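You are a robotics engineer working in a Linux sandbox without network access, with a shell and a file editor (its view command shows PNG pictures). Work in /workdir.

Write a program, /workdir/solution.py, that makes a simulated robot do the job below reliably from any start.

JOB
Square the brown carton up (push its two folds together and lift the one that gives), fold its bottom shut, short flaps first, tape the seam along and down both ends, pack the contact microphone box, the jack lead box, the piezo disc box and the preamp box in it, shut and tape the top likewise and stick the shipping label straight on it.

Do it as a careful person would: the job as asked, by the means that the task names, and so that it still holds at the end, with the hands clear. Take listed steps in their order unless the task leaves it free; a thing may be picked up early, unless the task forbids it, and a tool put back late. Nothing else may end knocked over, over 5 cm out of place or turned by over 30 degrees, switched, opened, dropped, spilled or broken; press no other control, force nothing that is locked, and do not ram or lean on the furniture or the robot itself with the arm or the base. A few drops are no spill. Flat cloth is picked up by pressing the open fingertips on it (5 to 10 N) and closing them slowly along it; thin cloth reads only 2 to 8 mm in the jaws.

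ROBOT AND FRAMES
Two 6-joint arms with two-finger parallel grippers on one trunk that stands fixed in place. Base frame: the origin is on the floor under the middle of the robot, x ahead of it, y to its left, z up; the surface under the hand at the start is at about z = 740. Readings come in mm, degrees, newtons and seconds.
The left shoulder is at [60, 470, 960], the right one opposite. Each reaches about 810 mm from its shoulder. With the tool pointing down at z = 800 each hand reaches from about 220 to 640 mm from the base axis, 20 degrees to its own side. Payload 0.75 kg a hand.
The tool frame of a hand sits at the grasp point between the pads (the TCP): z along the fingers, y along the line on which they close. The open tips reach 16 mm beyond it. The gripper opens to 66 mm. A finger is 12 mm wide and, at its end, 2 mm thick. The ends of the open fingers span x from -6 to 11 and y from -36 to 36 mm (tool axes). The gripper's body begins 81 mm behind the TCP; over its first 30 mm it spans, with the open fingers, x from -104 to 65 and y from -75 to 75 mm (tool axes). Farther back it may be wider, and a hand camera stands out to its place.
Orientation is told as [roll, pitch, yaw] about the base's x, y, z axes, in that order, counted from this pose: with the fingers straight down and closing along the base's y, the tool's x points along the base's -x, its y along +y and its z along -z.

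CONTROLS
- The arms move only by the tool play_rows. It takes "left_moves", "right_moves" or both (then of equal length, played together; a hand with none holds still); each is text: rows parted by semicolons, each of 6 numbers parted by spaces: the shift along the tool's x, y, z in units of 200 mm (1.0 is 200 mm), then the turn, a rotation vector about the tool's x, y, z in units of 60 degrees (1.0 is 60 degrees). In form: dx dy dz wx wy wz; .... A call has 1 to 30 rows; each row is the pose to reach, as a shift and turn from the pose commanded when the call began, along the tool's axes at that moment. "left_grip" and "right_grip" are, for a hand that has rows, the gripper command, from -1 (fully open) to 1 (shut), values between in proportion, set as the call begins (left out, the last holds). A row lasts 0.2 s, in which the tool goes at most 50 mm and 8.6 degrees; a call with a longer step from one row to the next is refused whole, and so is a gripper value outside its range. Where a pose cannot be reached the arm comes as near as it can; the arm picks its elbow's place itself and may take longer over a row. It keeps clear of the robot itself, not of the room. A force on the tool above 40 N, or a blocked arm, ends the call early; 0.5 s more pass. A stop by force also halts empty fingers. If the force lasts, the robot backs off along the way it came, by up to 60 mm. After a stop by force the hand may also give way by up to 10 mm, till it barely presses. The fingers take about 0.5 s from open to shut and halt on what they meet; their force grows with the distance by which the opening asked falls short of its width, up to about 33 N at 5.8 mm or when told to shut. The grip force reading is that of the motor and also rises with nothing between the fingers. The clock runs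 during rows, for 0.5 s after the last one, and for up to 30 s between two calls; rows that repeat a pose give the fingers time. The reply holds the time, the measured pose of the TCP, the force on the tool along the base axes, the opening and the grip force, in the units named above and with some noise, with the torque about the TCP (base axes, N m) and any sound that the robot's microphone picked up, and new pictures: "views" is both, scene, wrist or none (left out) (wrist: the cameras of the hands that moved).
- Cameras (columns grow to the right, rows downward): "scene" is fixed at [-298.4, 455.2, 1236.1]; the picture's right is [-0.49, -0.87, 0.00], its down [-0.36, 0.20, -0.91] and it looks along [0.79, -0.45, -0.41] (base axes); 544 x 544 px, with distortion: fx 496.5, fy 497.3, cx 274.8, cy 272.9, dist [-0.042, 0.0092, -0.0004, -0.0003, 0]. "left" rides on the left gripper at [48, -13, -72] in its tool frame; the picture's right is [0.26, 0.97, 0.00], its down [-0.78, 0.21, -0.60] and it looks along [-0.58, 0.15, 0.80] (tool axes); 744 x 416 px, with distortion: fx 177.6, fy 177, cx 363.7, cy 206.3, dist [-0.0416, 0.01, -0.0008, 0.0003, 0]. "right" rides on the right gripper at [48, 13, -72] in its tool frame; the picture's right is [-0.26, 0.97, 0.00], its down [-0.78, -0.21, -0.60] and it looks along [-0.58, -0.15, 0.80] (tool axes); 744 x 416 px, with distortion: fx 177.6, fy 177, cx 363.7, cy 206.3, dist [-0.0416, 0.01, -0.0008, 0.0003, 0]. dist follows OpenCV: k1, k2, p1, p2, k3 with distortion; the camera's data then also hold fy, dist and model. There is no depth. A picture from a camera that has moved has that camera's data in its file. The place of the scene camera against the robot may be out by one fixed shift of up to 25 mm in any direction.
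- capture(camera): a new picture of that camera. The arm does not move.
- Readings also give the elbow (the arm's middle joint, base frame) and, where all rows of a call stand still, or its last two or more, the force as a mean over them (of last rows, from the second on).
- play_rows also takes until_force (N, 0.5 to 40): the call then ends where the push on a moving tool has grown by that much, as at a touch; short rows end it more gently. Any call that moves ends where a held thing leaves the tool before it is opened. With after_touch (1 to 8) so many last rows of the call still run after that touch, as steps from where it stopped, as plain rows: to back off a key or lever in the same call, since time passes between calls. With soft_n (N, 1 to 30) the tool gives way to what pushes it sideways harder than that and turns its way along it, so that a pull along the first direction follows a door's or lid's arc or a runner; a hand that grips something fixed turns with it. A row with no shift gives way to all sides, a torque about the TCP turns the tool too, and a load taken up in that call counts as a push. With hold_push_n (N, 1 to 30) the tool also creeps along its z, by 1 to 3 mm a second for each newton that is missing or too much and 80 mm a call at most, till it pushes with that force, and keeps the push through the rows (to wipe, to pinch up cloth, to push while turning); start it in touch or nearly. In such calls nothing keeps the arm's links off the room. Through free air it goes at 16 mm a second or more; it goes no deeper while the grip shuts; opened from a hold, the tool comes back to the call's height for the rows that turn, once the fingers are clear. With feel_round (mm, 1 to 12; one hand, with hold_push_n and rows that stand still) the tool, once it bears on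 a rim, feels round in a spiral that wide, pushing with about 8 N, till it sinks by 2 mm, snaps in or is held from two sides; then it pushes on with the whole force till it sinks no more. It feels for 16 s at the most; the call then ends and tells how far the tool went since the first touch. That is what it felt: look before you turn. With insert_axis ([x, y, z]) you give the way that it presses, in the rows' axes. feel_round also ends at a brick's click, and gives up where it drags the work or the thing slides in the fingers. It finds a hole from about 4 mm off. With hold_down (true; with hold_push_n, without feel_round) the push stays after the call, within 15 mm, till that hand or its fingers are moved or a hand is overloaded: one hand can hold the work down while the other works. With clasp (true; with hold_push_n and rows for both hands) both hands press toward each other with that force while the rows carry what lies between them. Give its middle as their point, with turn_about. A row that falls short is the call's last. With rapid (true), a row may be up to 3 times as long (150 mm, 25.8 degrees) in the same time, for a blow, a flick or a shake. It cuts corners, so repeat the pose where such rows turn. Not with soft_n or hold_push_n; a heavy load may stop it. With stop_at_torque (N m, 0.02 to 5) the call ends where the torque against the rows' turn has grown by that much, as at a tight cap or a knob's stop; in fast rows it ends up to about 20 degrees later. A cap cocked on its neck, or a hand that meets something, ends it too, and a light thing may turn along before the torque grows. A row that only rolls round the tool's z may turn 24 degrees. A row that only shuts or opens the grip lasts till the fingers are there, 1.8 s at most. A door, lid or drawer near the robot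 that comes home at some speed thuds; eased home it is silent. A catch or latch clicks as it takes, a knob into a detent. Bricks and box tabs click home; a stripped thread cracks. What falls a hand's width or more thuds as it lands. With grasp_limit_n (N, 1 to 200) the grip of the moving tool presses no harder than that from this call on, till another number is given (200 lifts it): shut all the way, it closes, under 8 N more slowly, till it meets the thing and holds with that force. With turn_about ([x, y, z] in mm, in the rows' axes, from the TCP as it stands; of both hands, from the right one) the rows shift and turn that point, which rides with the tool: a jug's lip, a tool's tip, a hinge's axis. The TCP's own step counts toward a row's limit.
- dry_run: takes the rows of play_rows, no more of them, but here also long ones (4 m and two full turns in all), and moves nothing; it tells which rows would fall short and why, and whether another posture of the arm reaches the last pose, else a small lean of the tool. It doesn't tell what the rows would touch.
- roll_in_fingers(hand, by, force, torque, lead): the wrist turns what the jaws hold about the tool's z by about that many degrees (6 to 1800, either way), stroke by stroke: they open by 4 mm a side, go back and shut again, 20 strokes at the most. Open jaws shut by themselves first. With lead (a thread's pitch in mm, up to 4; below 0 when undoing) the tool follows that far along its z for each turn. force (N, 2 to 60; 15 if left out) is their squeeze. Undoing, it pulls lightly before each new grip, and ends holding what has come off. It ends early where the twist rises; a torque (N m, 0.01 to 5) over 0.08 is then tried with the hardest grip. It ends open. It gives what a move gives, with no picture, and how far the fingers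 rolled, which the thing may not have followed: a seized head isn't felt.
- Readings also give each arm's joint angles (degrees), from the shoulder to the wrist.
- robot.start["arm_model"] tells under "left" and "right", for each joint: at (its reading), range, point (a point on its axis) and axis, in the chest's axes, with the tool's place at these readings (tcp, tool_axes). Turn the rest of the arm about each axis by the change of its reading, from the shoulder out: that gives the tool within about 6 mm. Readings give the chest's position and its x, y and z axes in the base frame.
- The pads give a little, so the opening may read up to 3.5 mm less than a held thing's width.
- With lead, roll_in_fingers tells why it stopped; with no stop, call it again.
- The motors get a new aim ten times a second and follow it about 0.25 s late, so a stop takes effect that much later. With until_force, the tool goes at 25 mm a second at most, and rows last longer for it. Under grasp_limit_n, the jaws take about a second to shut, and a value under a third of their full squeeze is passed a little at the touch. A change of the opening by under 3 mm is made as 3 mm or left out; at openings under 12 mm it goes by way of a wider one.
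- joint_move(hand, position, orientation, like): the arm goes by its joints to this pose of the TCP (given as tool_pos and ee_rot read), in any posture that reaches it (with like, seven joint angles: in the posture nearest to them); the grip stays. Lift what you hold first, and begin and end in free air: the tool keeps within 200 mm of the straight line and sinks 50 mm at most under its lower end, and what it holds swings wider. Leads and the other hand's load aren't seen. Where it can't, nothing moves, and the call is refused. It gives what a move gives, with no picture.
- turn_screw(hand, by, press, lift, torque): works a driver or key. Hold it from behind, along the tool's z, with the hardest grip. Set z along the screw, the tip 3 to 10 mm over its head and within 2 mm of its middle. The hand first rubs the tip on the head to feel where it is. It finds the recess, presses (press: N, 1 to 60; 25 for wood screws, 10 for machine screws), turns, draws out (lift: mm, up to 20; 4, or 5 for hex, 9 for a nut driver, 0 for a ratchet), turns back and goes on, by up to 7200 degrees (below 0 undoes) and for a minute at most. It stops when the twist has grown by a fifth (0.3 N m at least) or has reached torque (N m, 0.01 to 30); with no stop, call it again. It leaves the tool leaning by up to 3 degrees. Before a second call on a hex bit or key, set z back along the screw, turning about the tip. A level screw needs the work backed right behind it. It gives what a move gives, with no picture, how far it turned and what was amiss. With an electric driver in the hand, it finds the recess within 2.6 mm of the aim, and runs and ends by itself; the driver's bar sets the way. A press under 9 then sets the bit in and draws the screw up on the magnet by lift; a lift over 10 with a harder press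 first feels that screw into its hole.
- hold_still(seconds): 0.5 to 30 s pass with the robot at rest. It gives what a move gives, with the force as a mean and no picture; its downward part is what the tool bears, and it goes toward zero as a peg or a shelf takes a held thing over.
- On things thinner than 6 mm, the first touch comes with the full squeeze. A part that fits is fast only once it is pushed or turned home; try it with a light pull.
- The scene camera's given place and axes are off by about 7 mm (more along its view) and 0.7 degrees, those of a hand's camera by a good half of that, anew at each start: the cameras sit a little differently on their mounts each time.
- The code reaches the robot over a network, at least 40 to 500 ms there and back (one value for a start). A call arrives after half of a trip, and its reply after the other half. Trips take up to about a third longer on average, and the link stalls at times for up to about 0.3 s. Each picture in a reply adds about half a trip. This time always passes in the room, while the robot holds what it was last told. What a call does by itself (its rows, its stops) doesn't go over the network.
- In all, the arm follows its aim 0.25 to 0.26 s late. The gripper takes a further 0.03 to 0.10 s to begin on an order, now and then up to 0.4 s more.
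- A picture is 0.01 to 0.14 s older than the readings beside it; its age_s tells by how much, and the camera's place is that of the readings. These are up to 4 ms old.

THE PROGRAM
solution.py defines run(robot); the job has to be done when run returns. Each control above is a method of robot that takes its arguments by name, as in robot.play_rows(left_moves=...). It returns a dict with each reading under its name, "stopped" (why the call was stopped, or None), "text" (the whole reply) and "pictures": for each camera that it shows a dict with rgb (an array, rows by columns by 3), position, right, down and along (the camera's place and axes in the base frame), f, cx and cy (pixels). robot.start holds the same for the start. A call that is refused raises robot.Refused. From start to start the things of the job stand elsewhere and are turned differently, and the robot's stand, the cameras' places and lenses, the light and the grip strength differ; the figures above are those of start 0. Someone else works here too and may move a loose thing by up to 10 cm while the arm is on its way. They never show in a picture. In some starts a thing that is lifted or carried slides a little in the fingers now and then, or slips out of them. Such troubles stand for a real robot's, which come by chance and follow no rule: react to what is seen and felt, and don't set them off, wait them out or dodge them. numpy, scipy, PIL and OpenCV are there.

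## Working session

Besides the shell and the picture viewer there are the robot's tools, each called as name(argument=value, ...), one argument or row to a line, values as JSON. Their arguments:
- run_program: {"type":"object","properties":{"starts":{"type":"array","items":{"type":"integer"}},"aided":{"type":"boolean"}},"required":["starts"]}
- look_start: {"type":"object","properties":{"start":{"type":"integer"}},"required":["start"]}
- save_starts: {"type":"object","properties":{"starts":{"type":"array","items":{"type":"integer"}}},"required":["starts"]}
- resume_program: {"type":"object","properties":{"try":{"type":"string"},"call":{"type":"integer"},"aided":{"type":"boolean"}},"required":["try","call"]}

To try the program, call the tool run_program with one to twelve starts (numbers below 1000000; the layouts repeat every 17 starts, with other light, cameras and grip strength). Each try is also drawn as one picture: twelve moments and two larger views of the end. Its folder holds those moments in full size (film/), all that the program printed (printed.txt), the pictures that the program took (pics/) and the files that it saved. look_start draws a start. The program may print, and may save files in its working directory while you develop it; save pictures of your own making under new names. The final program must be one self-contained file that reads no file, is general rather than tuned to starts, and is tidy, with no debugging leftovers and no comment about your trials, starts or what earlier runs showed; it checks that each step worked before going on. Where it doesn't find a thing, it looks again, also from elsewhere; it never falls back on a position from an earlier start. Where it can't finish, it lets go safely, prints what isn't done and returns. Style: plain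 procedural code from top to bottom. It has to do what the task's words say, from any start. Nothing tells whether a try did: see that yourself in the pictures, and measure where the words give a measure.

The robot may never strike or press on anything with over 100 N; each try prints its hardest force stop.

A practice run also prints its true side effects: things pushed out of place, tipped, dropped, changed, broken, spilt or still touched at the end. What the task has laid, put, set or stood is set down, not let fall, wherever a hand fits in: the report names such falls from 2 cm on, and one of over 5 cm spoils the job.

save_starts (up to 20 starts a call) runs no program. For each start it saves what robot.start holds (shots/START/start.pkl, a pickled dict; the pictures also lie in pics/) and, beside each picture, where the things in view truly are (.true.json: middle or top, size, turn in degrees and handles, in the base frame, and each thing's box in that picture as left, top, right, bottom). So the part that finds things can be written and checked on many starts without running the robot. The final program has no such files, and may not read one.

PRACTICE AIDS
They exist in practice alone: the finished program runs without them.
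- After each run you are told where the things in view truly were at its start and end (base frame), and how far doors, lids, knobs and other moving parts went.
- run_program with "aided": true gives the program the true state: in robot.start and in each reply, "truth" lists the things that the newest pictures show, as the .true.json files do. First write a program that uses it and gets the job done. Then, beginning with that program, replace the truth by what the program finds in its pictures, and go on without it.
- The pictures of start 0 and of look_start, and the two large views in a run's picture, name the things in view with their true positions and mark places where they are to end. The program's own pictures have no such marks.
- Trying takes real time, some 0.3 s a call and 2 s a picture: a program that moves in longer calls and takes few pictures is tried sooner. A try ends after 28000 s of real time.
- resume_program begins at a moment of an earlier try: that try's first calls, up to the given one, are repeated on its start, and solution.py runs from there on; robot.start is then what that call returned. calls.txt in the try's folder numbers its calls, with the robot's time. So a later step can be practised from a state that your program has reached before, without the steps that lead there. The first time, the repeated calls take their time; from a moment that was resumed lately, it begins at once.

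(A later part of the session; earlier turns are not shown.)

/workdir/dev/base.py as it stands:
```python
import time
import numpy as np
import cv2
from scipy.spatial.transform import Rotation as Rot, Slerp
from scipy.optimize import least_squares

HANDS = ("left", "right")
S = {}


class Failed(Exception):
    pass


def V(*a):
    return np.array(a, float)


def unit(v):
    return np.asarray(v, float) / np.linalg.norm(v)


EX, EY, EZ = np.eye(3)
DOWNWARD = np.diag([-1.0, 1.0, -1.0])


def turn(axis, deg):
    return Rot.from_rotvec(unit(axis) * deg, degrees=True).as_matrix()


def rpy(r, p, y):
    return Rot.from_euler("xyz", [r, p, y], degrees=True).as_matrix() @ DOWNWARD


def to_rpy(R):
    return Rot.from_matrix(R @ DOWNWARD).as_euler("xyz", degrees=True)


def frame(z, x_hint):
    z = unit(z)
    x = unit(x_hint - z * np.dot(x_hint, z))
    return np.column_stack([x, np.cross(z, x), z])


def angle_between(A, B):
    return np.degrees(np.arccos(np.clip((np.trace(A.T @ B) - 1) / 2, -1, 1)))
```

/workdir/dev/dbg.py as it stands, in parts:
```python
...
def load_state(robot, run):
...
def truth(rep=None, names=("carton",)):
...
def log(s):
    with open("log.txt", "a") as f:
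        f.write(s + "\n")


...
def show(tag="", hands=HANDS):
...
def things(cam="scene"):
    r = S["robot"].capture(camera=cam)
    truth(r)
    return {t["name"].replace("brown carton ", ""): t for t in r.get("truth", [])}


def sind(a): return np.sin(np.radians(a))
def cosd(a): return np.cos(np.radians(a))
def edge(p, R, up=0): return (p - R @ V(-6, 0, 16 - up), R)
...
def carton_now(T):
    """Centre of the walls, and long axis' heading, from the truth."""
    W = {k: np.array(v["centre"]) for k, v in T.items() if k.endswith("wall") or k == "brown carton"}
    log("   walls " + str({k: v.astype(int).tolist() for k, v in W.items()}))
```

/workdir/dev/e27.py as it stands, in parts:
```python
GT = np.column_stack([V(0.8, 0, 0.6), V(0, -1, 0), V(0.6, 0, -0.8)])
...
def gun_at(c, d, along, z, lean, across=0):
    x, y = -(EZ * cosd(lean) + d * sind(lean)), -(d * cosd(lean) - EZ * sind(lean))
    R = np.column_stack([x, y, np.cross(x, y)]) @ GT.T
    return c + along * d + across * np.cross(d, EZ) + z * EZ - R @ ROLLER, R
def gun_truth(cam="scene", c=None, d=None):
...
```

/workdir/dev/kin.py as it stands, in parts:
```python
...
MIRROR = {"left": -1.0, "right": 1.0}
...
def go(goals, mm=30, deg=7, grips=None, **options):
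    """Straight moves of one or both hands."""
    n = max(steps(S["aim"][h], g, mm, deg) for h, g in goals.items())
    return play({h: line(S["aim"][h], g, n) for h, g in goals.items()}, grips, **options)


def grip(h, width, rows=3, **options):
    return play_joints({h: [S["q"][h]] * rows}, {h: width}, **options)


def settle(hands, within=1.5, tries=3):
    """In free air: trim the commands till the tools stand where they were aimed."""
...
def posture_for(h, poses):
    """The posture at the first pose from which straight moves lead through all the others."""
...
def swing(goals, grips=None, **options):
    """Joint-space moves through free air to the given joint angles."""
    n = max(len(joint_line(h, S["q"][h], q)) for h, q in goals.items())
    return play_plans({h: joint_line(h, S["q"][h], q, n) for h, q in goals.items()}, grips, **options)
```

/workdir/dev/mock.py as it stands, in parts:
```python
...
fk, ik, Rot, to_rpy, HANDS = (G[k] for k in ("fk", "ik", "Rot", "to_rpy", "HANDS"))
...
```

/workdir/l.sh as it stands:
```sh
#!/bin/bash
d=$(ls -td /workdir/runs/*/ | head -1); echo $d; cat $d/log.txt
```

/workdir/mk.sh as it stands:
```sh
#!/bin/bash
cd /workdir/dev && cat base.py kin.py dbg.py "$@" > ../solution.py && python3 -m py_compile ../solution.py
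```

```bash
cd /workdir && for f in e5 e10 e12 e13 e17 e21 e24 e26; do echo "#### $f"; cat dev/$f.py; done; cat dev/mock.py; cat dev/vis.py; cat dev/mont.py
```

```text
#### e5
def edge(p, R): return (p - R @ V(-6, 0, 16), R)

def run(robot):
    dev_begin(robot)
    X, YL = 442, 190
    RL = frame(V(0, -0.38, -1), V(0, 1, 0))
    RR = frame(V(0, -0.1, -1), V(0, -1, 0))
    YR = YL - 360
    def both(dl, zl, dr, zr): return {"left": edge(V(X, YL + dl, zl), RL), "right": edge(V(X, YR - dr, zr), RR)}
    go(both(12, 820, 12, 820), grips={"left": 0, "right": 0}); show("above")
    go(both(12, 756, 12, 756), mm=15); show("down")
    go(both(12, 743, 12, 739), mm=4); show("table")
    go(both(2, 743, 2, 739), mm=2); show("in")
    for f in (10, 20):
        go(both(2, 743, 2, 739), push={"left": V(0, -f, 0), "right": V(0, f, 0)}); 
        play_joints({h: [S["q"][h]] * 3 for h in HANDS}); show("push%d" % f)
    snap("left"); snap("right")
    for z in (748, 758, 775):
        go(both(2, 743, 2, z), mm=2, views="scene"); show("up%d" % z); truth()
#### e10
def run(robot):
    load_state(robot, "011_start2")
    def at(X, th, be, yb, tl, tr, up=12, gap=0):
        RL = frame(V(0, -sind(tl), -cosd(tl)), EY)
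        RR = frame(V(0, sind(tr), -cosd(tr)), -EY)
        return {"left": edge(V(X, yb - 2 + gap + 210 * cosd(be), 743 + 210 * sind(be)), RL),
                "right": edge(V(X, yb - 4 - gap - 150 * cosd(th - be), 747 + 150 * sind(th - be)), RR, up)}
    def through(X, keys, forces, tag):
        keys = np.array(keys, float)
        for k, f in zip(range(1, len(keys)), forces):
            ps = [at(X, *(keys[k - 1] + (keys[k] - keys[k - 1]) * t)) for t in np.linspace(0, 1, 13)[1:]]
            play({h: [p[h] for p in ps] for h in HANDS}, push={"left": V(0, -f, 0), "right": V(0, f, 0)}, views="scene"); show("%s%d" % (tag, k)); truth()
    through(442, [(16, 0, -16, 21, -6), (30, 0, -16, 21, 0), (64, 0, -40, 28, 10), (22, 0, -40, 25, 0)], (8, 2, 0), "a")
    go({h: (S["aim"][h][0] + V(0, -MIRROR[h] * 20, 0), S["aim"][h][1]) for h in HANDS}, mm=8)
    go({h: (S["aim"][h][0] + V(0, 0, 60), S["aim"][h][1]) for h in HANDS}, mm=15, grips={"left": 50, "right": 50}); show("off")
    T = things()
    print(T)
#### e12
def run(robot):
    load_state(robot, "022_start2")
    X, yb, zt = 477, -40, 798
    def pinch(be, a, xf, back=0, lift=0, psi=35):
        """be: tube's tilt; a: flap bent outward; xf: far lower edge x"""
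        T = turn(EY, be)
        hinge = V(xf, yb + 33, 740 + lift) + T @ V(-172, 0, zt - 740)
        F = turn(EY, be + a)
        u = F @ V(cosd(psi), sind(psi), 0)
        R = frame(u, F @ V(sind(psi), -cosd(psi), 0))
        return hinge + F @ V(-76 + 6, 0, 0) - back * u, R
    a0 = 25
    path = [pinch(0, a0, X + 124, 50), pinch(0, a0, X + 124), pinch(45, 10, 520), pinch(90, 0, 380)]
    q = posture_for("right", path)
    log("q %s now %s" % (q.round(), S["q"]["right"].round()))
    go({h: (S["aim"][h][0] + V(0, 0, 80), S["aim"][h][1]) for h in HANDS}, grips={"right": 60})
    up = posture_for("right", [(path[0][0] + V(0, 0, 80), path[0][1])] + path)
    swing({"right": up}); show("swung")
    go({"right": pinch(0, a0, X + 124, 50, -18)}, mm=20, views="both"); show("near")
    go({"right": pinch(0, a0, X + 124, 0, -18)}, mm=8, views="both"); show("in"); truth()
    grip("right", 0, views="both"); show("shut"); truth()
    play({"right": [pinch(be, a0 * (1 - be / 90), X + 124 - (X + 124 - 380) * (be / 90) ** 2, 0, 10) for be in np.linspace(0, 45, 12)]}, views="scene"); show("45"); truth()
    play({"right": [pinch(be, a0 * (1 - be / 90), X + 124 - (X + 124 - 380) * (be / 90) ** 2, 0, 15) for be in np.linspace(45, 90, 12)[1:]]}, views="scene"); show("90"); truth()
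    go({"right": pinch(90, 0, 380, 0, -2)}, mm=4, views="scene"); show("down"); truth()
    grip("right", 40, views="scene"); show("open"); truth()
    go({"right": pinch(90, 0, 380, 70)}, mm=15, views="both"); show("off"); truth()
#### e13
def run(robot):
    load_state(robot, "024_start2")
    def at(cx, cy, phi, th, z, bend=0):
        out = {}
        for h, s in (("left", 1), ("right", -1)):
            n = s * heading(phi + th - 90)
            up = EZ * cosd(bend) + n * sind(bend)
            out[h] = (V(cx, cy, 908 + z) + s * 103 * heading(phi) + 1.5 * n + 68 * up, frame(-up, heading(phi + th)))
        return out
    k0 = (410.5, -15.5, 89, 21.3)
    go({h: (S["aim"][h][0] + V(0, -MIRROR[h] * 30, 1060 - S["aim"][h][0][2]), S["aim"][h][1]) for h in HANDS}, grips={"left": 26, "right": 26})
    swing({h: posture_for(h, [at(*k0, 40)[h], at(*k0, 0)[h], at(400, 0, 90, 80, 8)[h], at(400, 0, 100, 135, 8)[h]]) for h in HANDS}); show("swung")
    go(at(*k0, 28), mm=8, views="both"); show("above"); truth()
    go(at(*k0, 0), mm=6); show("in")
    play_joints({h: [S["q"][h]] * 3 for h in HANDS}, {"left": 0, "right": 0}, views="scene"); show("shut"); truth()
    keys = np.array([(*k0, 0), (*k0, 10), (400, -10, 90, 60, 10), (400, -10, 90, 95, 10), (400, -10, 95, 135, 10), (400, -10, 100, 90, 10), (400, -10, 100, 90, -2)])
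    for k in range(1, len(keys)):
        ps = [at(*(keys[k - 1] + (keys[k] - keys[k - 1]) * t)) for t in np.linspace(0, 1, 11)[1:]]
        play({h: [p[h] for p in ps] for h in HANDS}, views="scene"); show("k%d" % k); truth()
    play_joints({h: [S["q"][h]] * 3 for h in HANDS}, {"left": 40, "right": 40})
    go(at(*keys[-1][:4], 45), mm=10, views="both"); show("off"); truth()
#### e17
def run(robot):
    load_state(robot, "026_start2")
    phi = 100
    def fork(h, a, r, width, lean=0):
        s = -MIRROR[h]
        w = s * heading(phi)
        f, n = EZ * cosd(a) - w * sind(a), w * cosd(a) + EZ * sind(a)
        up, side = EZ * cosd(lean) - w * sind(lean), w * cosd(lean) + EZ * sind(lean)
        return (V(400, -10, 908) + 103 * w + r * f + 3 * n - side * width / 2 + 16 * up, frame(-up, heading(phi + 90)))
    grip("right", 50)
    for a, lean in ((0, 0), (6, 0), (12, 0), (20, 0), (35, 0), (60, 0), (90, 0)):
        go({"right": fork("right", a, 55, 50, lean)}, mm=4, views="scene"); show("a %s" % (a,), ["right"]); truth()
    p, R = S["aim"]["right"]
    go({"right": (p + V(0, -10, 80), R)}, mm=8, views="scene"); show("off"); truth()
    robot.hold_still(seconds=10); snap()
#### e21
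def finger(c, w, which, a, r, width, lean, xdir):
    f, n = EZ * cosd(a) - w * sind(a), w * cosd(a) + EZ * sind(a)
    up, side = EZ * cosd(lean) + w * sind(lean), w * cosd(lean) - EZ * sind(lean)
    return (c + 105 * w + r * f + 4 * n - which * side * width / 2 + 16 * up, frame(-up, xdir))

def arc(h, c, w, which, keys, xdir, n=6, **kw):
    keys = np.array(keys, float)
    ps = [finger(c, w, which, *(keys[k - 1] + (keys[k] - keys[k - 1]) * t), xdir) for k in range(1, len(keys)) for t in np.linspace(0, 1, n + 1)[1:]]
    play({h: ps}, views="scene", **kw); show("arc %s" % keys[-1], [h]); truth()

def run(robot):
    load_state(robot, "032_start2")
    c, u, xd = V(404, -4, 908), heading(102), heading(192)
    arc("right", c, -u, -1, [(50, 60, 66, 25), (90, 46, 66, 25), (120, 40, 66, 25)], xd, n=4)
    go({"right": finger(c, -u, -1, 138, 36, 32, 22, xd)}, mm=3)
    grip("right", 32, views="scene"); show("pinch"); truth()
    grip("left", 66)
    p, R = S["aim"]["left"]
    go({"left": (p + V(0, 0, 40), R)}, mm=15)
    go({"left": finger(c, u, -1, -12, 95, 66, 25, xd)}, mm=15)
    arc("left", c, u, -1, [(-12, 95, 66, 25), (-12, 58, 66, 25), (25, 52, 66, 25), (90, 46, 66, 25), (120, 40, 66, 25)], xd, n=5)
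    go({"left": finger(c, u, -1, 138, 36, 32, 22, xd)}, mm=3)
    grip("left", 32, views="scene"); show("pinch"); truth()
    path = {h: [] for h in HANDS}
    for t in np.linspace(0, 1, 13)[1:]:
        phi = 102 + 33 * t
        cc = c + V(-4, -26, 0) * t + V(0, 0, 5 * min(1, 5 * t, 5 - 5 * t))
        for h in HANDS:
            path[h].append(finger(cc, -MIRROR[h] * heading(phi), -1, 138, 36, 32, 22, heading(phi + 90)))
    play(path, views="scene"); show("yaw"); truth()
    c, u, xd = V(400, -30, 908), heading(135), heading(225)
    play_joints({h: [S["q"][h]] * 3 for h in HANDS}, {h: 66 for h in HANDS})
    for key in [(110, 42, 66, 25), (70, 50, 66, 25), (30, 85, 66, 25)]:
        go({h: finger(c, -MIRROR[h] * u, -1, *key, xd) for h in HANDS}, mm=10)
    snap(); show("off")
    robot.hold_still(seconds=10)
    T = things()
    log(str({k: v["centre"] for k, v in T.items() if "wall" in k}))
#### e24
def finger(c, w, which, a, r, width, lean, xdir):
    f, n = EZ * cosd(a) - w * sind(a), w * cosd(a) + EZ * sind(a)
    up, side = EZ * cosd(lean) + w * sind(lean), w * cosd(lean) - EZ * sind(lean)
    return (c + 105 * w + r * f + 4 * n - which * side * width / 2 + 16 * up, frame(-up, xdir))

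def run(robot):
    load_state(robot, "033_start2")
    c, u, v, xd = V(400, -26, 908), heading(135), heading(45), heading(225)
    def to(key, hands=HANDS, **k): go({h: finger(c, -MIRROR[h] * u, -1, *key, xd) for h in hands}, mm=8, **k)
    for key in [(60, 55, 66, 25), (90, 46, 66, 25), (120, 40, 66, 25), (154, 33, 21, 22)]: to(key)
    for _ in range(2): play_joints({h: [S["q"][h]] * 5 for h in HANDS}, {h: 21 for h in HANDS})
    snap()
    play_joints({h: [S["q"][h]] * 2 for h in HANDS}, {h: 66 for h in HANDS})
    for key in [(110, 42, 66, 25), (60, 55, 66, 25), (30, 85, 66, 25)]: to(key)
    show("creased"); carton_now(things())
    c = V(400, -26, 912)
    def on_flap(w, a, r, off=2):
        return c + 76.75 * w + r * (EZ * cosd(a) - w * sind(a)) + off * (w * cosd(a) + EZ * sind(a))
    RR = frame(v * cosd(38) - EZ * sind(38), -v)
    RL = frame(-EZ * cosd(25) - u * sind(25), u)
    def right(a, r, off=2): return tip(on_flap(-v, a, r, off + 4) - 45 * u, RR)
    def left(a, r, off=2): return tip(on_flap(v, a, r, off) + 30 * u - 33 * v + 2.5 * EZ, RL)
    go({h: (S["aim"][h][0] + V(-25, -MIRROR[h] * 30, 45), S["aim"][h][1]) for h in HANDS})
    swing({"left": posture_for("left", [left(-5, 110), left(-5, 55), left(90, 44)]),
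           "right": posture_for("right", [right(-8, 110), right(-8, 55), right(90, 50)])}); show("swung")
    go({"left": left(-8, 55), "right": right(-8, 55)}, mm=12); show("at")
    keys = np.array([(-8, 55, -8, 55), (15, 55, 20, 55), (25, 55, 55, 52), (28, 53, 90, 48), (60, 48, 90, 48), (90, 44, 90, 48)], float)
    for k in range(1, len(keys)):
        ks = [keys[k - 1] + (keys[k] - keys[k - 1]) * t for t in np.linspace(0, 1, 7)[1:]]
        play({"left": [left(*k[:2]) for k in ks], "right": [right(*k[2:]) for k in ks]}, views="scene"); show("k%d" % k); truth()
    play_joints({"left": [S["q"]["left"]] * 4}, push={"left": V(0, 0, -12)}); show("press"); 
    p, R = S["aim"]["right"]
    go({"right": (p - 70 * v + V(0, 0, 70), R)}, mm=15, views="both"); show("off"); truth()
    carton_now(things())
#### e26
def run(robot):
    load_state(robot, "037_start2")
    c, u, v = V(397, -25, 912), heading(137), heading(47)
    def on_flap(w, a, r, off=2):
        return c + 76.75 * w + r * (EZ * cosd(a) - w * sind(a)) + off * (w * cosd(a) + EZ * sind(a))
    RR = frame(v * sind(42) - EZ * cosd(42), u)
    RL = frame(-EZ * cosd(40) - u * sind(40), u)
    def right(a, r, off=2): return tip(on_flap(-v, a, r, off + 2) - (a / 5) * u + 33 * (-v * cosd(42) - EZ * sind(42)), RR)
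    def left(a, r, w=66, off=2): return tip(on_flap(v, a, r, off) + (a / 3.6) * u - w / 2 * v + 3.5 * EZ, RL)
    go({h: (S["aim"][h][0] + V(-25, -MIRROR[h] * 30, 45), S["aim"][h][1]) for h in HANDS})
    swing({"left": posture_for("left", [left(-8, 105), left(0, 50), left(90, 44)]),
           "right": posture_for("right", [right(-8, 110), right(-8, 55), right(90, 50)])}); show("swung")
    go({"left": left(-8, 58), "right": right(-8, 62)}, mm=12); show("at")
    keys = np.array([(-8, 58, -8, 62, 0, 0, 0), (0, 58, 0, 62, 0, 0, 0), (12, 58, 14, 63, 5.5, 0, 0), (12, 58, 28, 64, 5.5, 0, 2), (12, 58, 45, 60, 4.5, 0, 4),
                     (10, 58, 68, 52, 2, 0, 5), (6, 58, 90, 45, 2, 0, 8), (14, 58, 90, 45, 5.5, 0, 8), (28, 60, 90, 45, 6, 2, 8), (45, 58, 90, 45, 4.5, 4, 8), (68, 52, 90, 45, 2.5, 7, 8), (90, 44, 90, 45, 0, 10, 8)], float)
    for k in range(1, len(keys)):
        ks = [keys[k - 1] + (keys[k] - keys[k - 1]) * t for t in np.linspace(0, 1, 5)[1:]]
        f, zl, zr = keys[k, 4:]
        play({"left": [left(*k[:2]) for k in ks], "right": [right(*k[2:4]) for k in ks]}, push={"left": -f * v - zl * EZ, "right": f * v - zr * EZ}, views="scene"); show("k%d" % k); truth()
    p, R = S["aim"]["right"]
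    play({"left": [S["aim"]["left"]] * 4, "right": [(p, R)] * 4}, push={"left": V(0, 0, -16), "right": V(0, 0, 0)}); show("press"); 
    go({"right": (p - 70 * v + V(0, 0, 70), R)}, mm=15, views="both"); show("off"); truth()
    carton_now(things())
"""Kinematic dry run of solution.py: python3 mock.py RUN TIME  (or: START)"""
import sys, os, pickle, glob, runpy, numpy as np
os.makedirs("/tmp/mock", exist_ok=True); os.chdir("/tmp/mock")
for f in glob.glob("*"):
    if os.path.isfile(f): os.remove(f)
G = runpy.run_path("/workdir/solution.py")
fk, ik, Rot, to_rpy, HANDS = (G[k] for k in ("fk", "ik", "Rot", "to_rpy", "HANDS"))
from scipy.spatial import cKDTree
def box(x0, x1, y0, y1, z0, z1, s=8):
    g = [np.linspace(a, b, max(2, int((b - a) / s) + 1)) for a, b in ((x0, x1), (y0, y1), (z0, z1))]
    return np.stack(np.meshgrid(*g), -1).reshape(-1, 3)
def hand_points(w):
    P = [box(-20, 20, -75, 75, -111, -81), box(-104, -62, -21, 21, -130, -81), box(-65, -20, -15, 15, -115, -100),
         box(25, 65, -32, 32, -100, -60), box(-35, 35, -35, 35, -200, -111)]
    for s in (-1, 1):
        for z in np.arange(16, -82, -8):
            d = 16 - z
            a, b = sorted((s * w / 2, s * min(75, w / 2 + 2 + 0.5 * min(d, 60))))
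            P.append(box(-6, 6 + 0.32 * min(d, 70), a, b, z, z + 0.1))
    return np.vstack(P)
class Mock:
    class Refused(Exception): pass
    def __init__(s, q, t, cmd=None):
        s.q, s.t, s.w, s.calls = q, t, {h: 66.0 for h in HANDS}, 0
        s.cmd = cmd or {h: fk(h, q[h]) for h in HANDS}
        s.start = s.rep()
    def rep(s):
        r = dict(time_s=s.t, stopped=None, text="", truth=[], pictures={})
        for h in HANDS:
            p, R = fk(h, s.q[h])
            r.update({h + "_tool_pos": p.tolist(), h + "_ee_rot": to_rpy(R).tolist(), h + "_joint angles": np.insert(s.q[h], 2, 0).tolist(),
                      h + "_ft_force": [0, 0, 0], h + "_wrist_torque": [0, 0, 0], h + "_grip_width": s.w[h], h + "_gripper_force": 0})
        return r
    def play_rows(s, **k):
        s.calls += 1
        rows = {h: np.array([[float(v) for v in r.split()] for r in k[h + "_moves"].split(";")]) for h in HANDS if h + "_moves" in k}
        base = dict(s.cmd); worst = (1e9, 0); n = len(next(iter(rows.values())))
        for h in rows:
            if h + "_grip" in k: s.w[h] = 33 * (1 - k[h + "_grip"])
        P = {h: hand_points(s.w[h]) for h in HANDS}
        for i in range(n):
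            for h, R in rows.items():
                p0, R0 = base[h]
                pose = (p0 + R0 @ R[i, :3] * 200, R0 @ Rot.from_rotvec(R[i, 3:] * 60, degrees=True).as_matrix())
                mm, deg = np.linalg.norm(pose[0] - s.cmd[h][0]), G["angle_between"](pose[1], s.cmd[h][1])
                if mm > 50 or deg > 8.6: print("call", s.calls, h, "row", i, "too long", round(mm), round(deg, 1))
                s.cmd[h] = pose
                q = ik(h, *pose, s.q[h])
                if q is None: print("call", s.calls, h, "row", i, "out of reach")
                else: s.q[h] = q
            W = {h: s.cmd[h][0] + P[h] @ s.cmd[h][1].T for h in HANDS}
            d, j = cKDTree(W["left"]).query(W["right"]); k_ = d.argmin()
            worst = min(worst, (d[k_], i, str(P["left"][j[k_]].round()), str(P["right"][k_].round())))
            for h in rows:
                if W[h][:, 2].min() < 735: print("call", s.calls, h, "row", i, "below table", W[h][:, 2].min().round())
        if worst[0] < 22: print("call", s.calls, "hands within %.0f mm at row %d: L%s R%s" % worst)
        s.t += 0.2 * n + 0.6
        return s.rep()
    def hold_still(s, seconds): s.t += seconds; return s.rep()
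    def capture(s, camera): return s.rep()
if len(sys.argv) > 2:
    f = min(glob.glob("/workdir/runs/%s*/state_*.pkl" % sys.argv[1]), key=lambda f: abs(float(f.split("_")[-1][:-4]) - float(sys.argv[2])))
    st = pickle.load(open(f, "rb"))
    robot = Mock({h: st["q"][h] - st["offset"][h] for h in HANDS}, float(f.split("_")[-1][:-4]), dict(st["cmd"]))
else:
    st = pickle.load(open("/workdir/shots/%s/start.pkl" % sys.argv[1], "rb"))
    robot = Mock({h: np.array(st[h + "_joint angles"], float)[[0, 1, 3, 4, 5, 6]] for h in HANDS}, 0.0)
    robot.start = st
G["run"](robot)
print("mock ok:", robot.calls, "calls, t=%.0f" % robot.t)
import json, numpy as np, cv2
from PIL import Image
def load(path):
    path=path.replace('.png','')
    c=json.load(open(path+'.json'))
    c={k:(np.array(v,float) if isinstance(v,list) else v) for k,v in c.items()}
    c['rgb']=np.array(Image.open(path+'.png').convert('RGB'))
    return c
def proj(c,P):
    d=np.asarray(P,float)-c['position']
    z=d@c['along']; z=np.where(z>1,z,1e-3)
    x=d@c['right']/z; y=d@c['down']/z
    k1,k2,p1,p2,k3=c['dist']; r2=np.minimum(x*x+y*y,20); f=1+k1*r2+k2*r2*r2
    return np.stack([c['cx']+c['f']*(x*f+2*p1*x*y+p2*(r2+2*x*x)), c['cy']+c['fy']*(y*f+p1*(r2+2*y*y)+2*p2*x*y)],-1)
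def ray(c,uv):
    uv=np.asarray(uv,float).reshape(-1,1,2)
    K=np.array([[c['f'],0,c['cx']],[0,c['fy'],c['cy']],[0,0,1]])
    n=cv2.undistortPointsIter(uv,K,c['dist'],None,None,(3,50,1e-8)).reshape(-1,2)
    return n[:,:1]*c['right']+n[:,1:]*c['down']+c['along']
def onz(c,uv,z):
    r=ray(c,uv); return c['position']+r*((z-c['position'][2])/r[:,2])[:,None]
def top(c,z,x0,x1,y0,y1,s=2,grid=50):
    xs=x1-np.arange(int((x1-x0)*s))/s; ys=y1-np.arange(int((y1-y0)*s))/s
    X,Y=np.meshgrid(xs,ys,indexing='ij')
    uv=proj(c,np.stack([X,Y,X*0+z],-1)).astype(np.float32)
    im=cv2.remap(c['rgb'],uv[...,0],uv[...,1],cv2.INTER_CUBIC)
    if grid:
        for x in range(int(np.ceil(x0/grid))*grid,int(x1),grid):
            r=int((x1-x)*s); im[r:r+1,::4]=(0,255,255); cv2.putText(im,str(x),(2,r-2),0,0.4,(0,255,255),1)
        for y in range(int(np.ceil(y0/grid))*grid,int(y1),grid):
            r=int((y1-y)*s); im[::4,r:r+1]=(0,255,255); cv2.putText(im,str(y),(r+2,12),0,0.4,(0,255,255),1)
    return im
import sys
from PIL import Image, ImageDraw
def mont(files, cols=2, scale=1.0, out='/workdir/v/m.png'):
    ims=[]
    for f in files:
        crop=None
        if '@' in f:
            f,c=f.split('@'); crop=tuple(int(v) for v in c.split(','))
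        im=Image.open(f).convert('RGB')
        if crop: im=im.crop(crop)
        im=im.resize((int(im.width*scale),int(im.height*scale)),Image.LANCZOS)
        ImageDraw.Draw(im).text((3,3),f.split('/')[-1],fill=(255,0,255))
        ims.append(im)
    w=max(i.width for i in ims); h=max(i.height for i in ims)
    rows=(len(ims)+cols-1)//cols
    M=Image.new('RGB',(w*min(cols,len(ims)),h*rows))
    for k,i in enumerate(ims): M.paste(i,(w*(k%cols),h*(k//cols)))
    M.save(out)
if __name__=='__main__':
    mont(sys.argv[3:],int(sys.argv[1]),float(sys.argv[2]))
```

```bash
cd /workdir && tail -25 runs/044_start2/calls.txt | cut -c1-150; cat runs/044_start2/log.txt | tail -40; ls runs/044_start2 runs/044_start2/pics | head -80
```

```text
139 245.0 s capture
140 247.2 s play_rows
141 249.1 s play_rows
142 250.8 s play_rows
143 253.4 s play_rows
144 254.9 s play_rows
145 258.2 s play_rows
146 258.3 s capture
147 263.4 s play_rows
148 263.5 s capture
149 266.6 s play_rows
150 269.4 s play_rows
151 269.5 s capture
152 273.8 s play_rows
153 273.9 s capture
154 277.3 s play_rows
155 277.4 s capture
156 279.9 s play_rows
157 280.0 s capture
158 282.7 s play_rows
159 282.8 s capture
160 285.5 s play_rows
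161 285.6 s capture
162 288.2 s play_rows
163 288.4 s capture
   truth: Kb=90 Kw=89 brown carton [344, -75, 864] yaw -39.0 tilt 90 fb=90 lb=91 lw=91 rb=92 rw=91
side t=254.9  | l [430,45,927] off [6,3,-1] F [7,-2,23] w 65.9
   truth: Kb=90 Kt=3 Kw=89 brown carton [343, -76, 864] yaw -39.0 tilt 90 fb=90 lb=91 lw=91 rb=92
   !! heard: rip, rip
30 926 -10 t=258.2  | r [423,-41,1098] off [-3,3,-6] F [8,4,7] w 21.9
   roller true [ 38.   2. 925.] read [ 32.  -1. 920.] lean -12 tip 0.2 yaw -0.5
   truth: Kb=90 Kt=2 Kw=89 brown carton [342, -78, 864] yaw -39.0 tilt 90 fb=90 lb=91 lw=91 rb=92
   !! heard: rip, rip, rip
80 926 15 t=263.4  | r [319,44,1112] off [-4,5,-3] F [-2,-9,1] w 21.9
   roller true [ 82.   4. 925.] read [ 83.   3. 924.] lean 15 tip 0.2 yaw -1.4
   truth: Kb=90 Kt=1 Kw=89 brown carton [341, -78, 864] yaw -39.0 tilt 90 fb=90 lb=91 lw=91 rb=92 rw=91
   !! heard: rip
104 926 35 t=269.4  | r [253,99,1095] off [-2,5,-3] F [1,-9,-2] w 21.9
   roller true [107.   6. 926.] read [108.   4. 923.] lean 34 tip 0.4 yaw -1.1
   truth: Kb=90 Kt=1 Kw=89 brown carton [341, -79, 864] yaw -39.0 tilt 90 fb=90 lb=91 lw=91 rb=92 rw=91
124 922 50 t=273.8  | r [207,134,1063] off [0,0,-5] F [0,-14,-6] w 21.9
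   roller true [125.   2. 917.] read [126.  -1. 916.] lean 48 tip 0.3 yaw 0.8
   truth: Kb=90 Kt=1 Kw=89 brown carton [341, -79, 864] yaw -39.0 tilt 90 fb=90 lb=91 lw=91 rb=92 rw=91
   !! heard: rip
121 895 60 t=277.3  | r [198,143,1012] off [7,-4,-6] F [-3,-10,-4] w 23.2
   roller true [129.  -8. 877.] read [116.  -3. 886.] lean 53 tip 1.1 yaw 5.0
   truth: Kb=90 Kt=1 Kw=89 brown carton [341, -79, 864] yaw -39.0 tilt 90 fb=90 lb=91 lw=91 rb=92 rw=91
   !! heard: rip
121 862 60 t=279.9  | r [196,142,980] off [5,-5,-5] F [-6,-2,-1] w 23.2
   roller true [128. -10. 845.] read [114.  -3. 856.] lean 53 tip 2.4 yaw 3.8
   truth: Kb=90 Kt=0 Kw=89 brown carton [341, -79, 864] yaw -39.0 tilt 90 fb=90 lb=91 lw=91 rb=92 rw=91
   !! heard: snap
121 862 48 t=282.7  | r [217,124,1007] off [4,-5,-5] F [-6,20,-7] w 24.0
   roller true [132. -14. 848.] read [109.  -2. 861.] lean 41 tip 4.0 yaw 3.8
   truth: Kb=90 Kt=0 Kw=89 brown carton [341, -79, 864] yaw -39.0 tilt 90 fb=90 lb=91 lw=91 rb=92 rw=91
121 862 36 t=285.5  | r [243,98,1042] off [3,-9,9] F [-6,18,-2] w 24.0
   roller true [136. -14. 864.] read [111.  -1. 871.] lean 27 tip 3.3 yaw 2.4
   truth: Kb=90 Kt=0 Kw=89 brown carton [341, -80, 864] yaw -39.0 tilt 90 fb=90 lb=91 lw=91 rb=92 rw=91
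121 862 24 t=288.2  | r [270,79,1057] off [1,-5,10] F [-6,16,2] w 24.0
   roller true [145. -11. 872.] read [119.   1. 872.] lean 14 tip 3.4 yaw 1.6
   truth: Kb=90 Kt=0 Kw=89 brown carton [341, -80, 864] yaw -39.0 tilt 90 fb=90 lb=91 lw=91 rb=92 rw=91
runs/044_start2:
calls.txt
film
film.png
log.txt
pics
printed.txt
servo.jsonl
solution.py
state_00254.9.pkl
state_00258.2.pkl
state_00263.4.pkl
state_00269.4.pkl
state_00273.8.pkl
state_00277.3.pkl
state_00279.9.pkl
state_00282.7.pkl
state_00285.5.pkl
state_00288.2.pkl

runs/044_start2/pics:
188_left.json
188_left.png
188_scene.json
188_scene.png
191_left.json
191_left.png
191_scene.json
191_scene.png
193_scene.json
193_scene.png
195_scene.json
195_scene.png
198_left.json
198_left.png
200_scene.json
200_scene.png
202_scene.json
202_scene.png
204_scene.json
204_scene.png
206_scene.json
206_scene.png
208_scene.json
208_scene.png
210_scene.json
210_scene.png
```

View /workdir/start0/pics/000_scene.png

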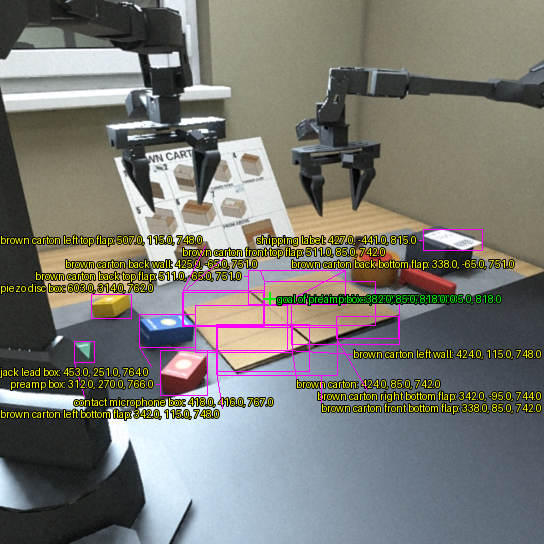

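```bash
cd /workdir && cat > dev/e31.py <<'EOF'
def look_pose(h, eye, target, x_hint):
    """Tool pose that puts the hand's camera at eye, looking at target."""
    along = V(-0.58, 0.15 * -MIRROR[h], 0.80)
    C = frame(along, -EX)
    W = frame(target - eye, x_hint)
    R = W @ C.T
    return eye - R @ V(48, 13 * MIRROR[h], -72), R

def run(robot):
    load_state(robot, "044_start2")
    c, d = S["carton"]
    v = np.cross(d, EZ)
    go({"right": gun_at(c, d, 160, 880, 24)}, mm=8, push={"right": np.zeros(3)}, views="both"); show("away", ["right"]); gun_truth()
    go({"right": gun_at(c, d, 170, 990, 24)}, mm=15, views="both"); show("up", ["right"]); gun_truth()
    p, R = S["aim"]["left"]
    go({"left": (p + 30 * EZ + 20 * v, R)}, mm=6, push={"left": np.zeros(3)}, views="scene"); truth()
    G = turn(EZ, 6); g0 = V(498, -258, 769)
    p = g0 + G @ V(-45, -16.3, -2)
    R = G @ GT.T
    log("GT" + str(to_rpy(R).round()) + str(to_rpy(G @ frame(V(sind(32), 0, -cosd(32)), EX)).round()))
    R = G @ frame(V(sind(35), 0, -cosd(35)), EX)
    keys = [(p + V(0, -60, 290), R), (p + V(0, 0, 60), R), (p, R)]
    go({"right": gun_at(c, d, -100, 1000, -20)}, mm=25)
    q = posture_for("right", keys)
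    swing({"right": q}, views="scene"); show("swung"); gun_truth()
    go({"right": keys[1]}, mm=20); settle(["right"]); show("above"); gun_truth()
    go({"right": keys[2]}, mm=5); show("down"); gun_truth()
    S["weight"]["right"] = (np.zeros(3), np.zeros(3)); S["point"]["right"] = np.zeros(3)
    grip("right", 50, views="scene"); show("open"); log(str([t for t in S["last"]["truth"] if "gun" in t["name"]]))
    go({"right": (p + V(0, 0, 120), R)}, mm=15, views="scene"); show("off"); log(str([t for t in S["last"]["truth"] if "gun" in t["name"]]))
    p, R = S["aim"]["left"]
    go({"left": (p + 60 * EZ + 60 * d + 30 * v, R)}, mm=20)
    pl = look_pose("left", c + 230 * d + 10 * v + 1010 * EZ, c + 100 * d + 870 * EZ, -d)
    pr = look_pose("right", c - 230 * d + 10 * v + 1010 * EZ, c - 100 * d + 870 * EZ, d)
    swing({"left": posture_for("left", [pl]), "right": posture_for("right", [pr])}, views="both"); show("look"); truth()
    carton_now(things())
EOF
./mk.sh e27.py e31.py && python3 dev/mock.py 044 288.2; cat /tmp/mock/log.txt
```

```text
state /workdir/runs/044_start2/state_00288.2.pkl time 288.2
   !! 
away t=290.0  | r [255,101,1077] off [17,-7,13] F [0,0,0] w 66.0
   truth: 
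   !! 
up t=292.2  | r [249,107,1190] off [18,-7,16] F [0,0,0] w 66.0
   truth: 
   !! 
   truth: 
GT[   0.   37. -174.][   0.   32. -174.]
   !! 
   !! 
   !! 
swung t=304.4  | l [438,59,965] off [1,1,7] F [0,0,0] w 66.0 | r [456,-352,1071] off [1,-14,14] F [0,0,0] w 66.0
   truth: 
   !! 
   !! 
above t=308.4  | l [438,59,965] off [1,1,7] F [0,0,0] w 66.0 | r [455,-280,828] off [0,-1,1] F [0,0,0] w 66.0
   truth: 
   !! 
down t=311.4  | l [438,59,965] off [1,1,7] F [0,0,0] w 66.0 | r [460,-280,771] off [6,-2,4] F [0,0,0] w 66.0
   truth: 
   !! 
open t=312.6  | l [438,59,965] off [1,1,7] F [0,0,0] w 66.0 | r [456,-282,766] off [1,-3,-1] F [0,0,0] w 50.0
[]
   !! 
off t=315.0  | l [438,59,965] off [1,1,7] F [0,0,0] w 66.0 | r [456,-280,893] off [1,-1,6] F [0,0,0] w 50.0
[]
   !! Traceback (most recent call last):
  File "/workdir/dev/mock.py", line 69, in <module>
    G["run"](robot)
    ~~~~~~~~^^^^^^^
  File "/workdir/solution.py", line 445, in run
    swing({"left": posture_for("left", [pl]), "right": posture_for("right", [pr])}, views="both"); show("look"); truth()
                                                       ~~~~~~~~~~~^^^^^^^^^^^^^^^
  File "/workdir/solution.py", line 257, in posture_for
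    raise Failed("the %s arm has no posture for %s" % (h, np.round(poses[0][0])))
<run_path>.Failed: the right arm has no posture for [ 533. -127.  944.]
```

```bash
cd /workdir && sed -i 's/pr = look_pose("right", c - 230 \* d + 10 \* v + 1010 \* EZ, c - 100 \* d + 870 \* EZ, d)/pr = look_pose("right", V(490, -240, 990), c - 108 * d + 870 * EZ, EZ)/' dev/e31.py && ./mk.sh e27.py e31.py && python3 dev/mock.py 044 288.2 | tail -5
```

```text
state /workdir/runs/044_start2/state_00288.2.pkl time 288.2
mock ok: 13 calls, t=321
```

resume_program(
  try="044_start2",
  call=163,
  aided=true,
)

```text
start 2: the program ran to its end; ended at 324 s after 20 calls; force stops 0; side effects: none; picture: runs/045_start2/film.png
truly, at the start (base frame, mm): contact microphone box middle [626.0, 345.0, 767.0], turned 122.0 degrees; brown carton inside top [432.0, 85.0, 818.0], turned -90.0 degrees; jack lead box middle [378.0, 418.0, 765.0], turned 158.0 degrees; piezo disc box middle [503.0, 290.0, 763.0], turned -22.0 degrees; preamp box middle [370.0, 242.0, 762.0], turned 78.0 degrees; shipping label middle [504.0, -426.0, 815.0], turned -98.0 degrees; brown carton back bottom flap middle [388.0, -65.0, 751.0], turned to 0.0 degrees (shut 90.0, open 0.0); brown carton front bottom flap middle [388.0, 85.0, 742.0], turned to 0.0 degrees (shut 90.0, open 0.0); brown carton left bottom flap middle [392.0, 115.0, 748.0], turned to 0.0 degrees (shut 90.0, open 0.0); order board middle [503.0, 354.0, 744.0], turned -93.0 degrees; brown carton back wall middle [475.0, -65.0, 751.0], turned to 178.0 degrees (shut 90.0, open 0.0); brown carton left wall middle [475.0, 115.0, 748.0], turned to 2.0 degrees (shut 90.0, open 0.0); brown carton left top flap middle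 [557.0, 115.0, 748.0], turned to 0.0 degrees (shut 90.0, open 0.0); brown carton back top flap middle [561.0, -65.0, 751.0], turned to 0.0 degrees (shut 90.0, open 0.0); brown carton front top flap middle [561.0, 85.0, 742.0], turned to 0.0 degrees (shut 90.0, open 0.0); red tape gun middle [498.0, -258.0, 769.0], turned 6.0 degrees
truly, at the end (base frame, mm): brown carton middle [341.0, -79.0, 864.0], turned -39.0 degrees; contact microphone box middle [626.0, 345.0, 767.0], turned 122.0 degrees; brown carton inside top [389.0, -20.0, 906.0], turned -39.0 degrees; jack lead box middle [378.0, 418.0, 765.0], turned 158.0 degrees; piezo disc box middle [503.0, 290.0, 763.0], turned -22.0 degrees; preamp box middle [365.0, 241.0, 762.0], turned 78.0 degrees; shipping label middle [504.0, -426.0, 815.0], turned -98.0 degrees; brown carton left wall middle [306.0, 49.0, 864.0], turned to 91.2 degrees (shut 90.0, open 0.0); brown carton left bottom flap middle [336.0, 25.0, 908.0], turned to 90.4 degrees (shut 90.0, open 0.0); brown carton right wall middle [471.0, -86.0, 864.0], turned to 91.2 degrees (shut 90.0, open 0.0); brown carton right bottom flap middle [441.0, -63.0, 907.0], turned to 91.9 degrees (shut 90.0, open 0.0); brown carton front bottom flap middle [365.0, -50.0, 912.0], turned to 90.3 degrees (shut 90.0, open 0.0); brown carton back bottom flap middle [411.0, 12.0, 912.0], turned to 90.3 degrees (shut 90.0, open 0.0); brown carton left top flap middle [305.0, 49.0, 782.0], turned to -1.2 degrees (shut 90.0, open 0.0); brown carton right top flap middle [470.0, -86.0, 782.0], turned to 0.9 degrees (shut 90.0, open 0.0); red tape gun middle [510.0, -256.0, 769.0], turned 6.0 degrees
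truly, parts that move: brown carton back bottom flap turns from 90 (shut) to 0 (open) degrees: 0 at the start, 0 to 90.4 on the way, 90.3 at the end; brown carton front bottom flap turns from 90 (shut) to 0 (open) degrees: 0 at the start, 0 to 90.4 on the way, 90.3 at the end; brown carton left bottom flap turns from 90 (shut) to 0 (open) degrees: 0 at the start, 0 to 91.2 on the way, 90.4 at the end; brown carton back wall turns from 90 (shut) to 0 (open) degrees: 178 at the start, 88.8 to 178 on the way, 88.8 at the end; brown carton left wall turns from 90 (shut) to 0 (open) degrees: 2 at the start, 2 to 91.3 on the way, 91.2 at the end; brown carton left top flap turns from 90 (shut) to 0 (open) degrees: 0 at the start, -1.2 to 0 on the way, -1.2 at the end; brown carton back top flap turns from 90 (shut) to 0 (open) degrees: 0 at the start, 0 to 0 on the way, 0 at the end; brown carton front top flap turns from 90 (shut) to 0 (open) degrees: 0 at the start, 0 to 0 on the way, 0 at the end
state /workdir/runs/044_start2/state_00288.2.pkl time 288.4
```

```bash
cd /workdir && ./l.sh | cut -c1-260; ls $(ls -td runs/*/ | head -1)pics | grep png
```

```text
/workdir/runs/045_start2/
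away t=290.2  | r [253,99,1071] off [15,-9,7] F [-1,-11,-7] w 21.9
   roller true [145.  10. 886.] read [143.   5. 887.] lean 22 tip -1.1 yaw -0.3
   truth: Kb=90 Kw=89 brown carton [341, -80, 864] yaw -39.0 tilt 90 fb=90 lb=91 lw=91 rb=92 rw=91
up t=292.7  | r [246,108,1182] off [15,-7,8] F [-2,-16,-12] w 21.9
   roller true [156.  12. 998.] read [155.   8. 998.] lean 22 tip -1.2 yaw -0.2
   truth: Kb=90 Kw=89 brown carton [341, -80, 864] yaw -39.0 tilt 90 fb=90 lb=91 lw=91 rb=92 rw=91
   truth: Kb=90 Kw=89 brown carton [341, -79, 864] yaw -39.0 tilt 90 fb=90 lb=90 lw=91 rb=92 rw=91
GT[   0.   37. -174.][   0.   32. -174.]
swung t=305.5  | l [438,59,955] off [1,1,-3] F [3,-3,-3] w 65.9 | r [455,-354,1062] off [0,-15,5] F [8,2,-2] w 21.9
   roller true [-408. -113. 1016.] read [-413. -117. 1064.] lean 69 tip 74.7 yaw -9.9
   truth: Kb=90 Kw=89 brown carton [341, -79, 864] yaw -39.0 tilt 90 fb=90 lb=90 lw=91 rb=92 rw=91
above t=310.8  | l [438,59,956] off [1,0,-2] F [4,-3,-2] w 65.9 | r [455,-279,826] off [0,0,-1] F [-5,-3,-2] w 21.9
   roller true [-360.  -55.  776.] read [-364.  -55.  821.] lean 66 tip 72.1 yaw -10.3
   truth: Kb=90 Kw=89 brown carton [341, -79, 864] yaw -39.0 tilt 90 fb=90 lb=90 lw=91 rb=92 rw=91
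down t=314.0  | l [438,59,957] off [1,0,-1] F [3,-2,-1] w 65.9 | r [462,-276,774] off [7,3,7] F [-4,-3,2] w 21.9
   roller true [-370.  -46.  770.] read [-368.  -49.  774.] lean 87 tip 87.6 yaw -1.2
   truth: Kb=90 Kw=89 brown carton [341, -79, 864] yaw -39.0 tilt 90 fb=90 lb=90 lw=91 rb=92 rw=91
open t=315.4  | l [438,59,957] off [1,0,-1] F [4,-2,-2] w 65.9 | r [463,-276,773] off [8,3,6] F [0,-1,3] w 49.7
[{'name': 'red tape gun', 'centre': [510.0, -256.0, 769.0], 'size': [307.0, 125.0, 58.0], 'yaw': 6.0, 'tilt': 0, 'foot_top_z': [740.0, 798.0], 'handles': [[418.0, -282.0, 769.0]]}]
off t=317.8  | l [438,59,958] off [1,0,0] F [2,-2,-2] w 65.9 | r [454,-277,887] off [-1,2,0] F [0,-1,-6] w 49.7
[{'name': 'red tape gun', 'centre': [510.0, -256.0, 769.0], 'size': [307.0, 125.0, 58.0], 'yaw': 6.0, 'tilt': 0, 'foot_top_z': [740.0, 798.0], 'handles': [[418.0, -282.0, 769.0]]}]
look t=323.7  | l [265,91,940] off [1,1,-4] F [5,-7,0] w 65.9 | r [482,-169,937] off [-3,5,4] F [-10,-5,-1] w 49.7
   truth: Kb=90 brown carton [341, -79, 864] yaw -39.0 tilt 90 fb=90 lb=90 lt=-1 lw=91 rb=92 rt=1 rw=91
   truth: Kb=90 brown carton [341, -79, 864] yaw -39.0 tilt 90 fb=90 lb=90 lt=-1 lw=91 rb=92 rt=1 rw=91
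   walls {'brown carton': [341, -79, 864], 'left wall': [306, 49, 864], 'right wall': [471, -86, 864]}
215_scene.png
216_right.png
216_scene.png
217_scene.png
218_right.png
218_scene.png
219_scene.png
220_scene.png
223_scene.png
224_scene.png
228_scene.png
230_scene.png
231_scene.png
232_scene.png
234_left.png
234_right.png
234_scene.png
235_scene.png
```

```bash
cd /workdir && P=runs/045_start2/pics; python3 dev/mont.py 2 1.3 $P/234_left.png $P/234_right.png $P/234_scene.png@100,150,544,480 $P/217_scene.png@100,150,544,480
```

```text
(no output)
```

View /workdir/v/m.png

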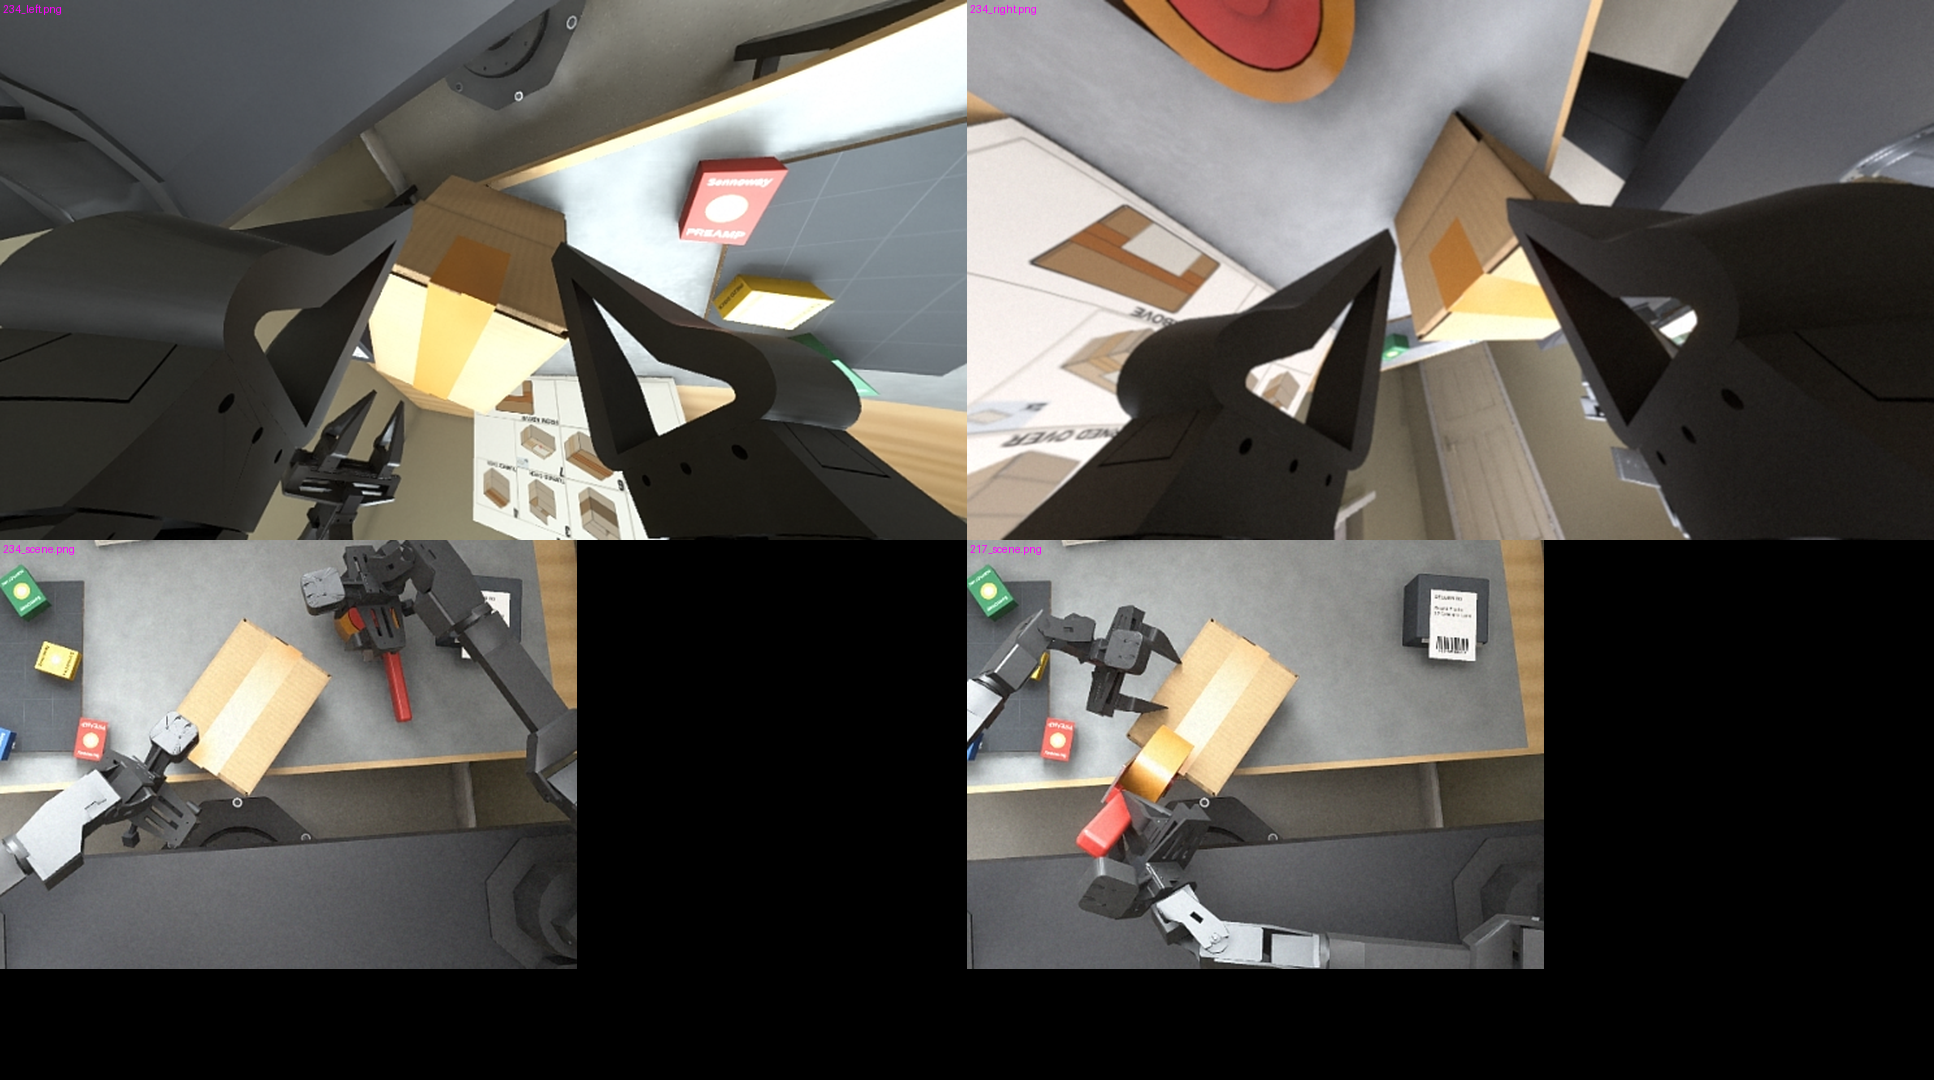

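```bash
cd /workdir && P=runs/045_start2/pics; python3 dev/mont.py 2 3.5 $P/234_left.png@260,120,460,330 $P/234_right.png@300,70,500,280
tail -3 runs/045_start2/calls.txt
```

```text
181 319.5 s play_rows
182 323.7 s play_rows
183 324.0 s capture
```

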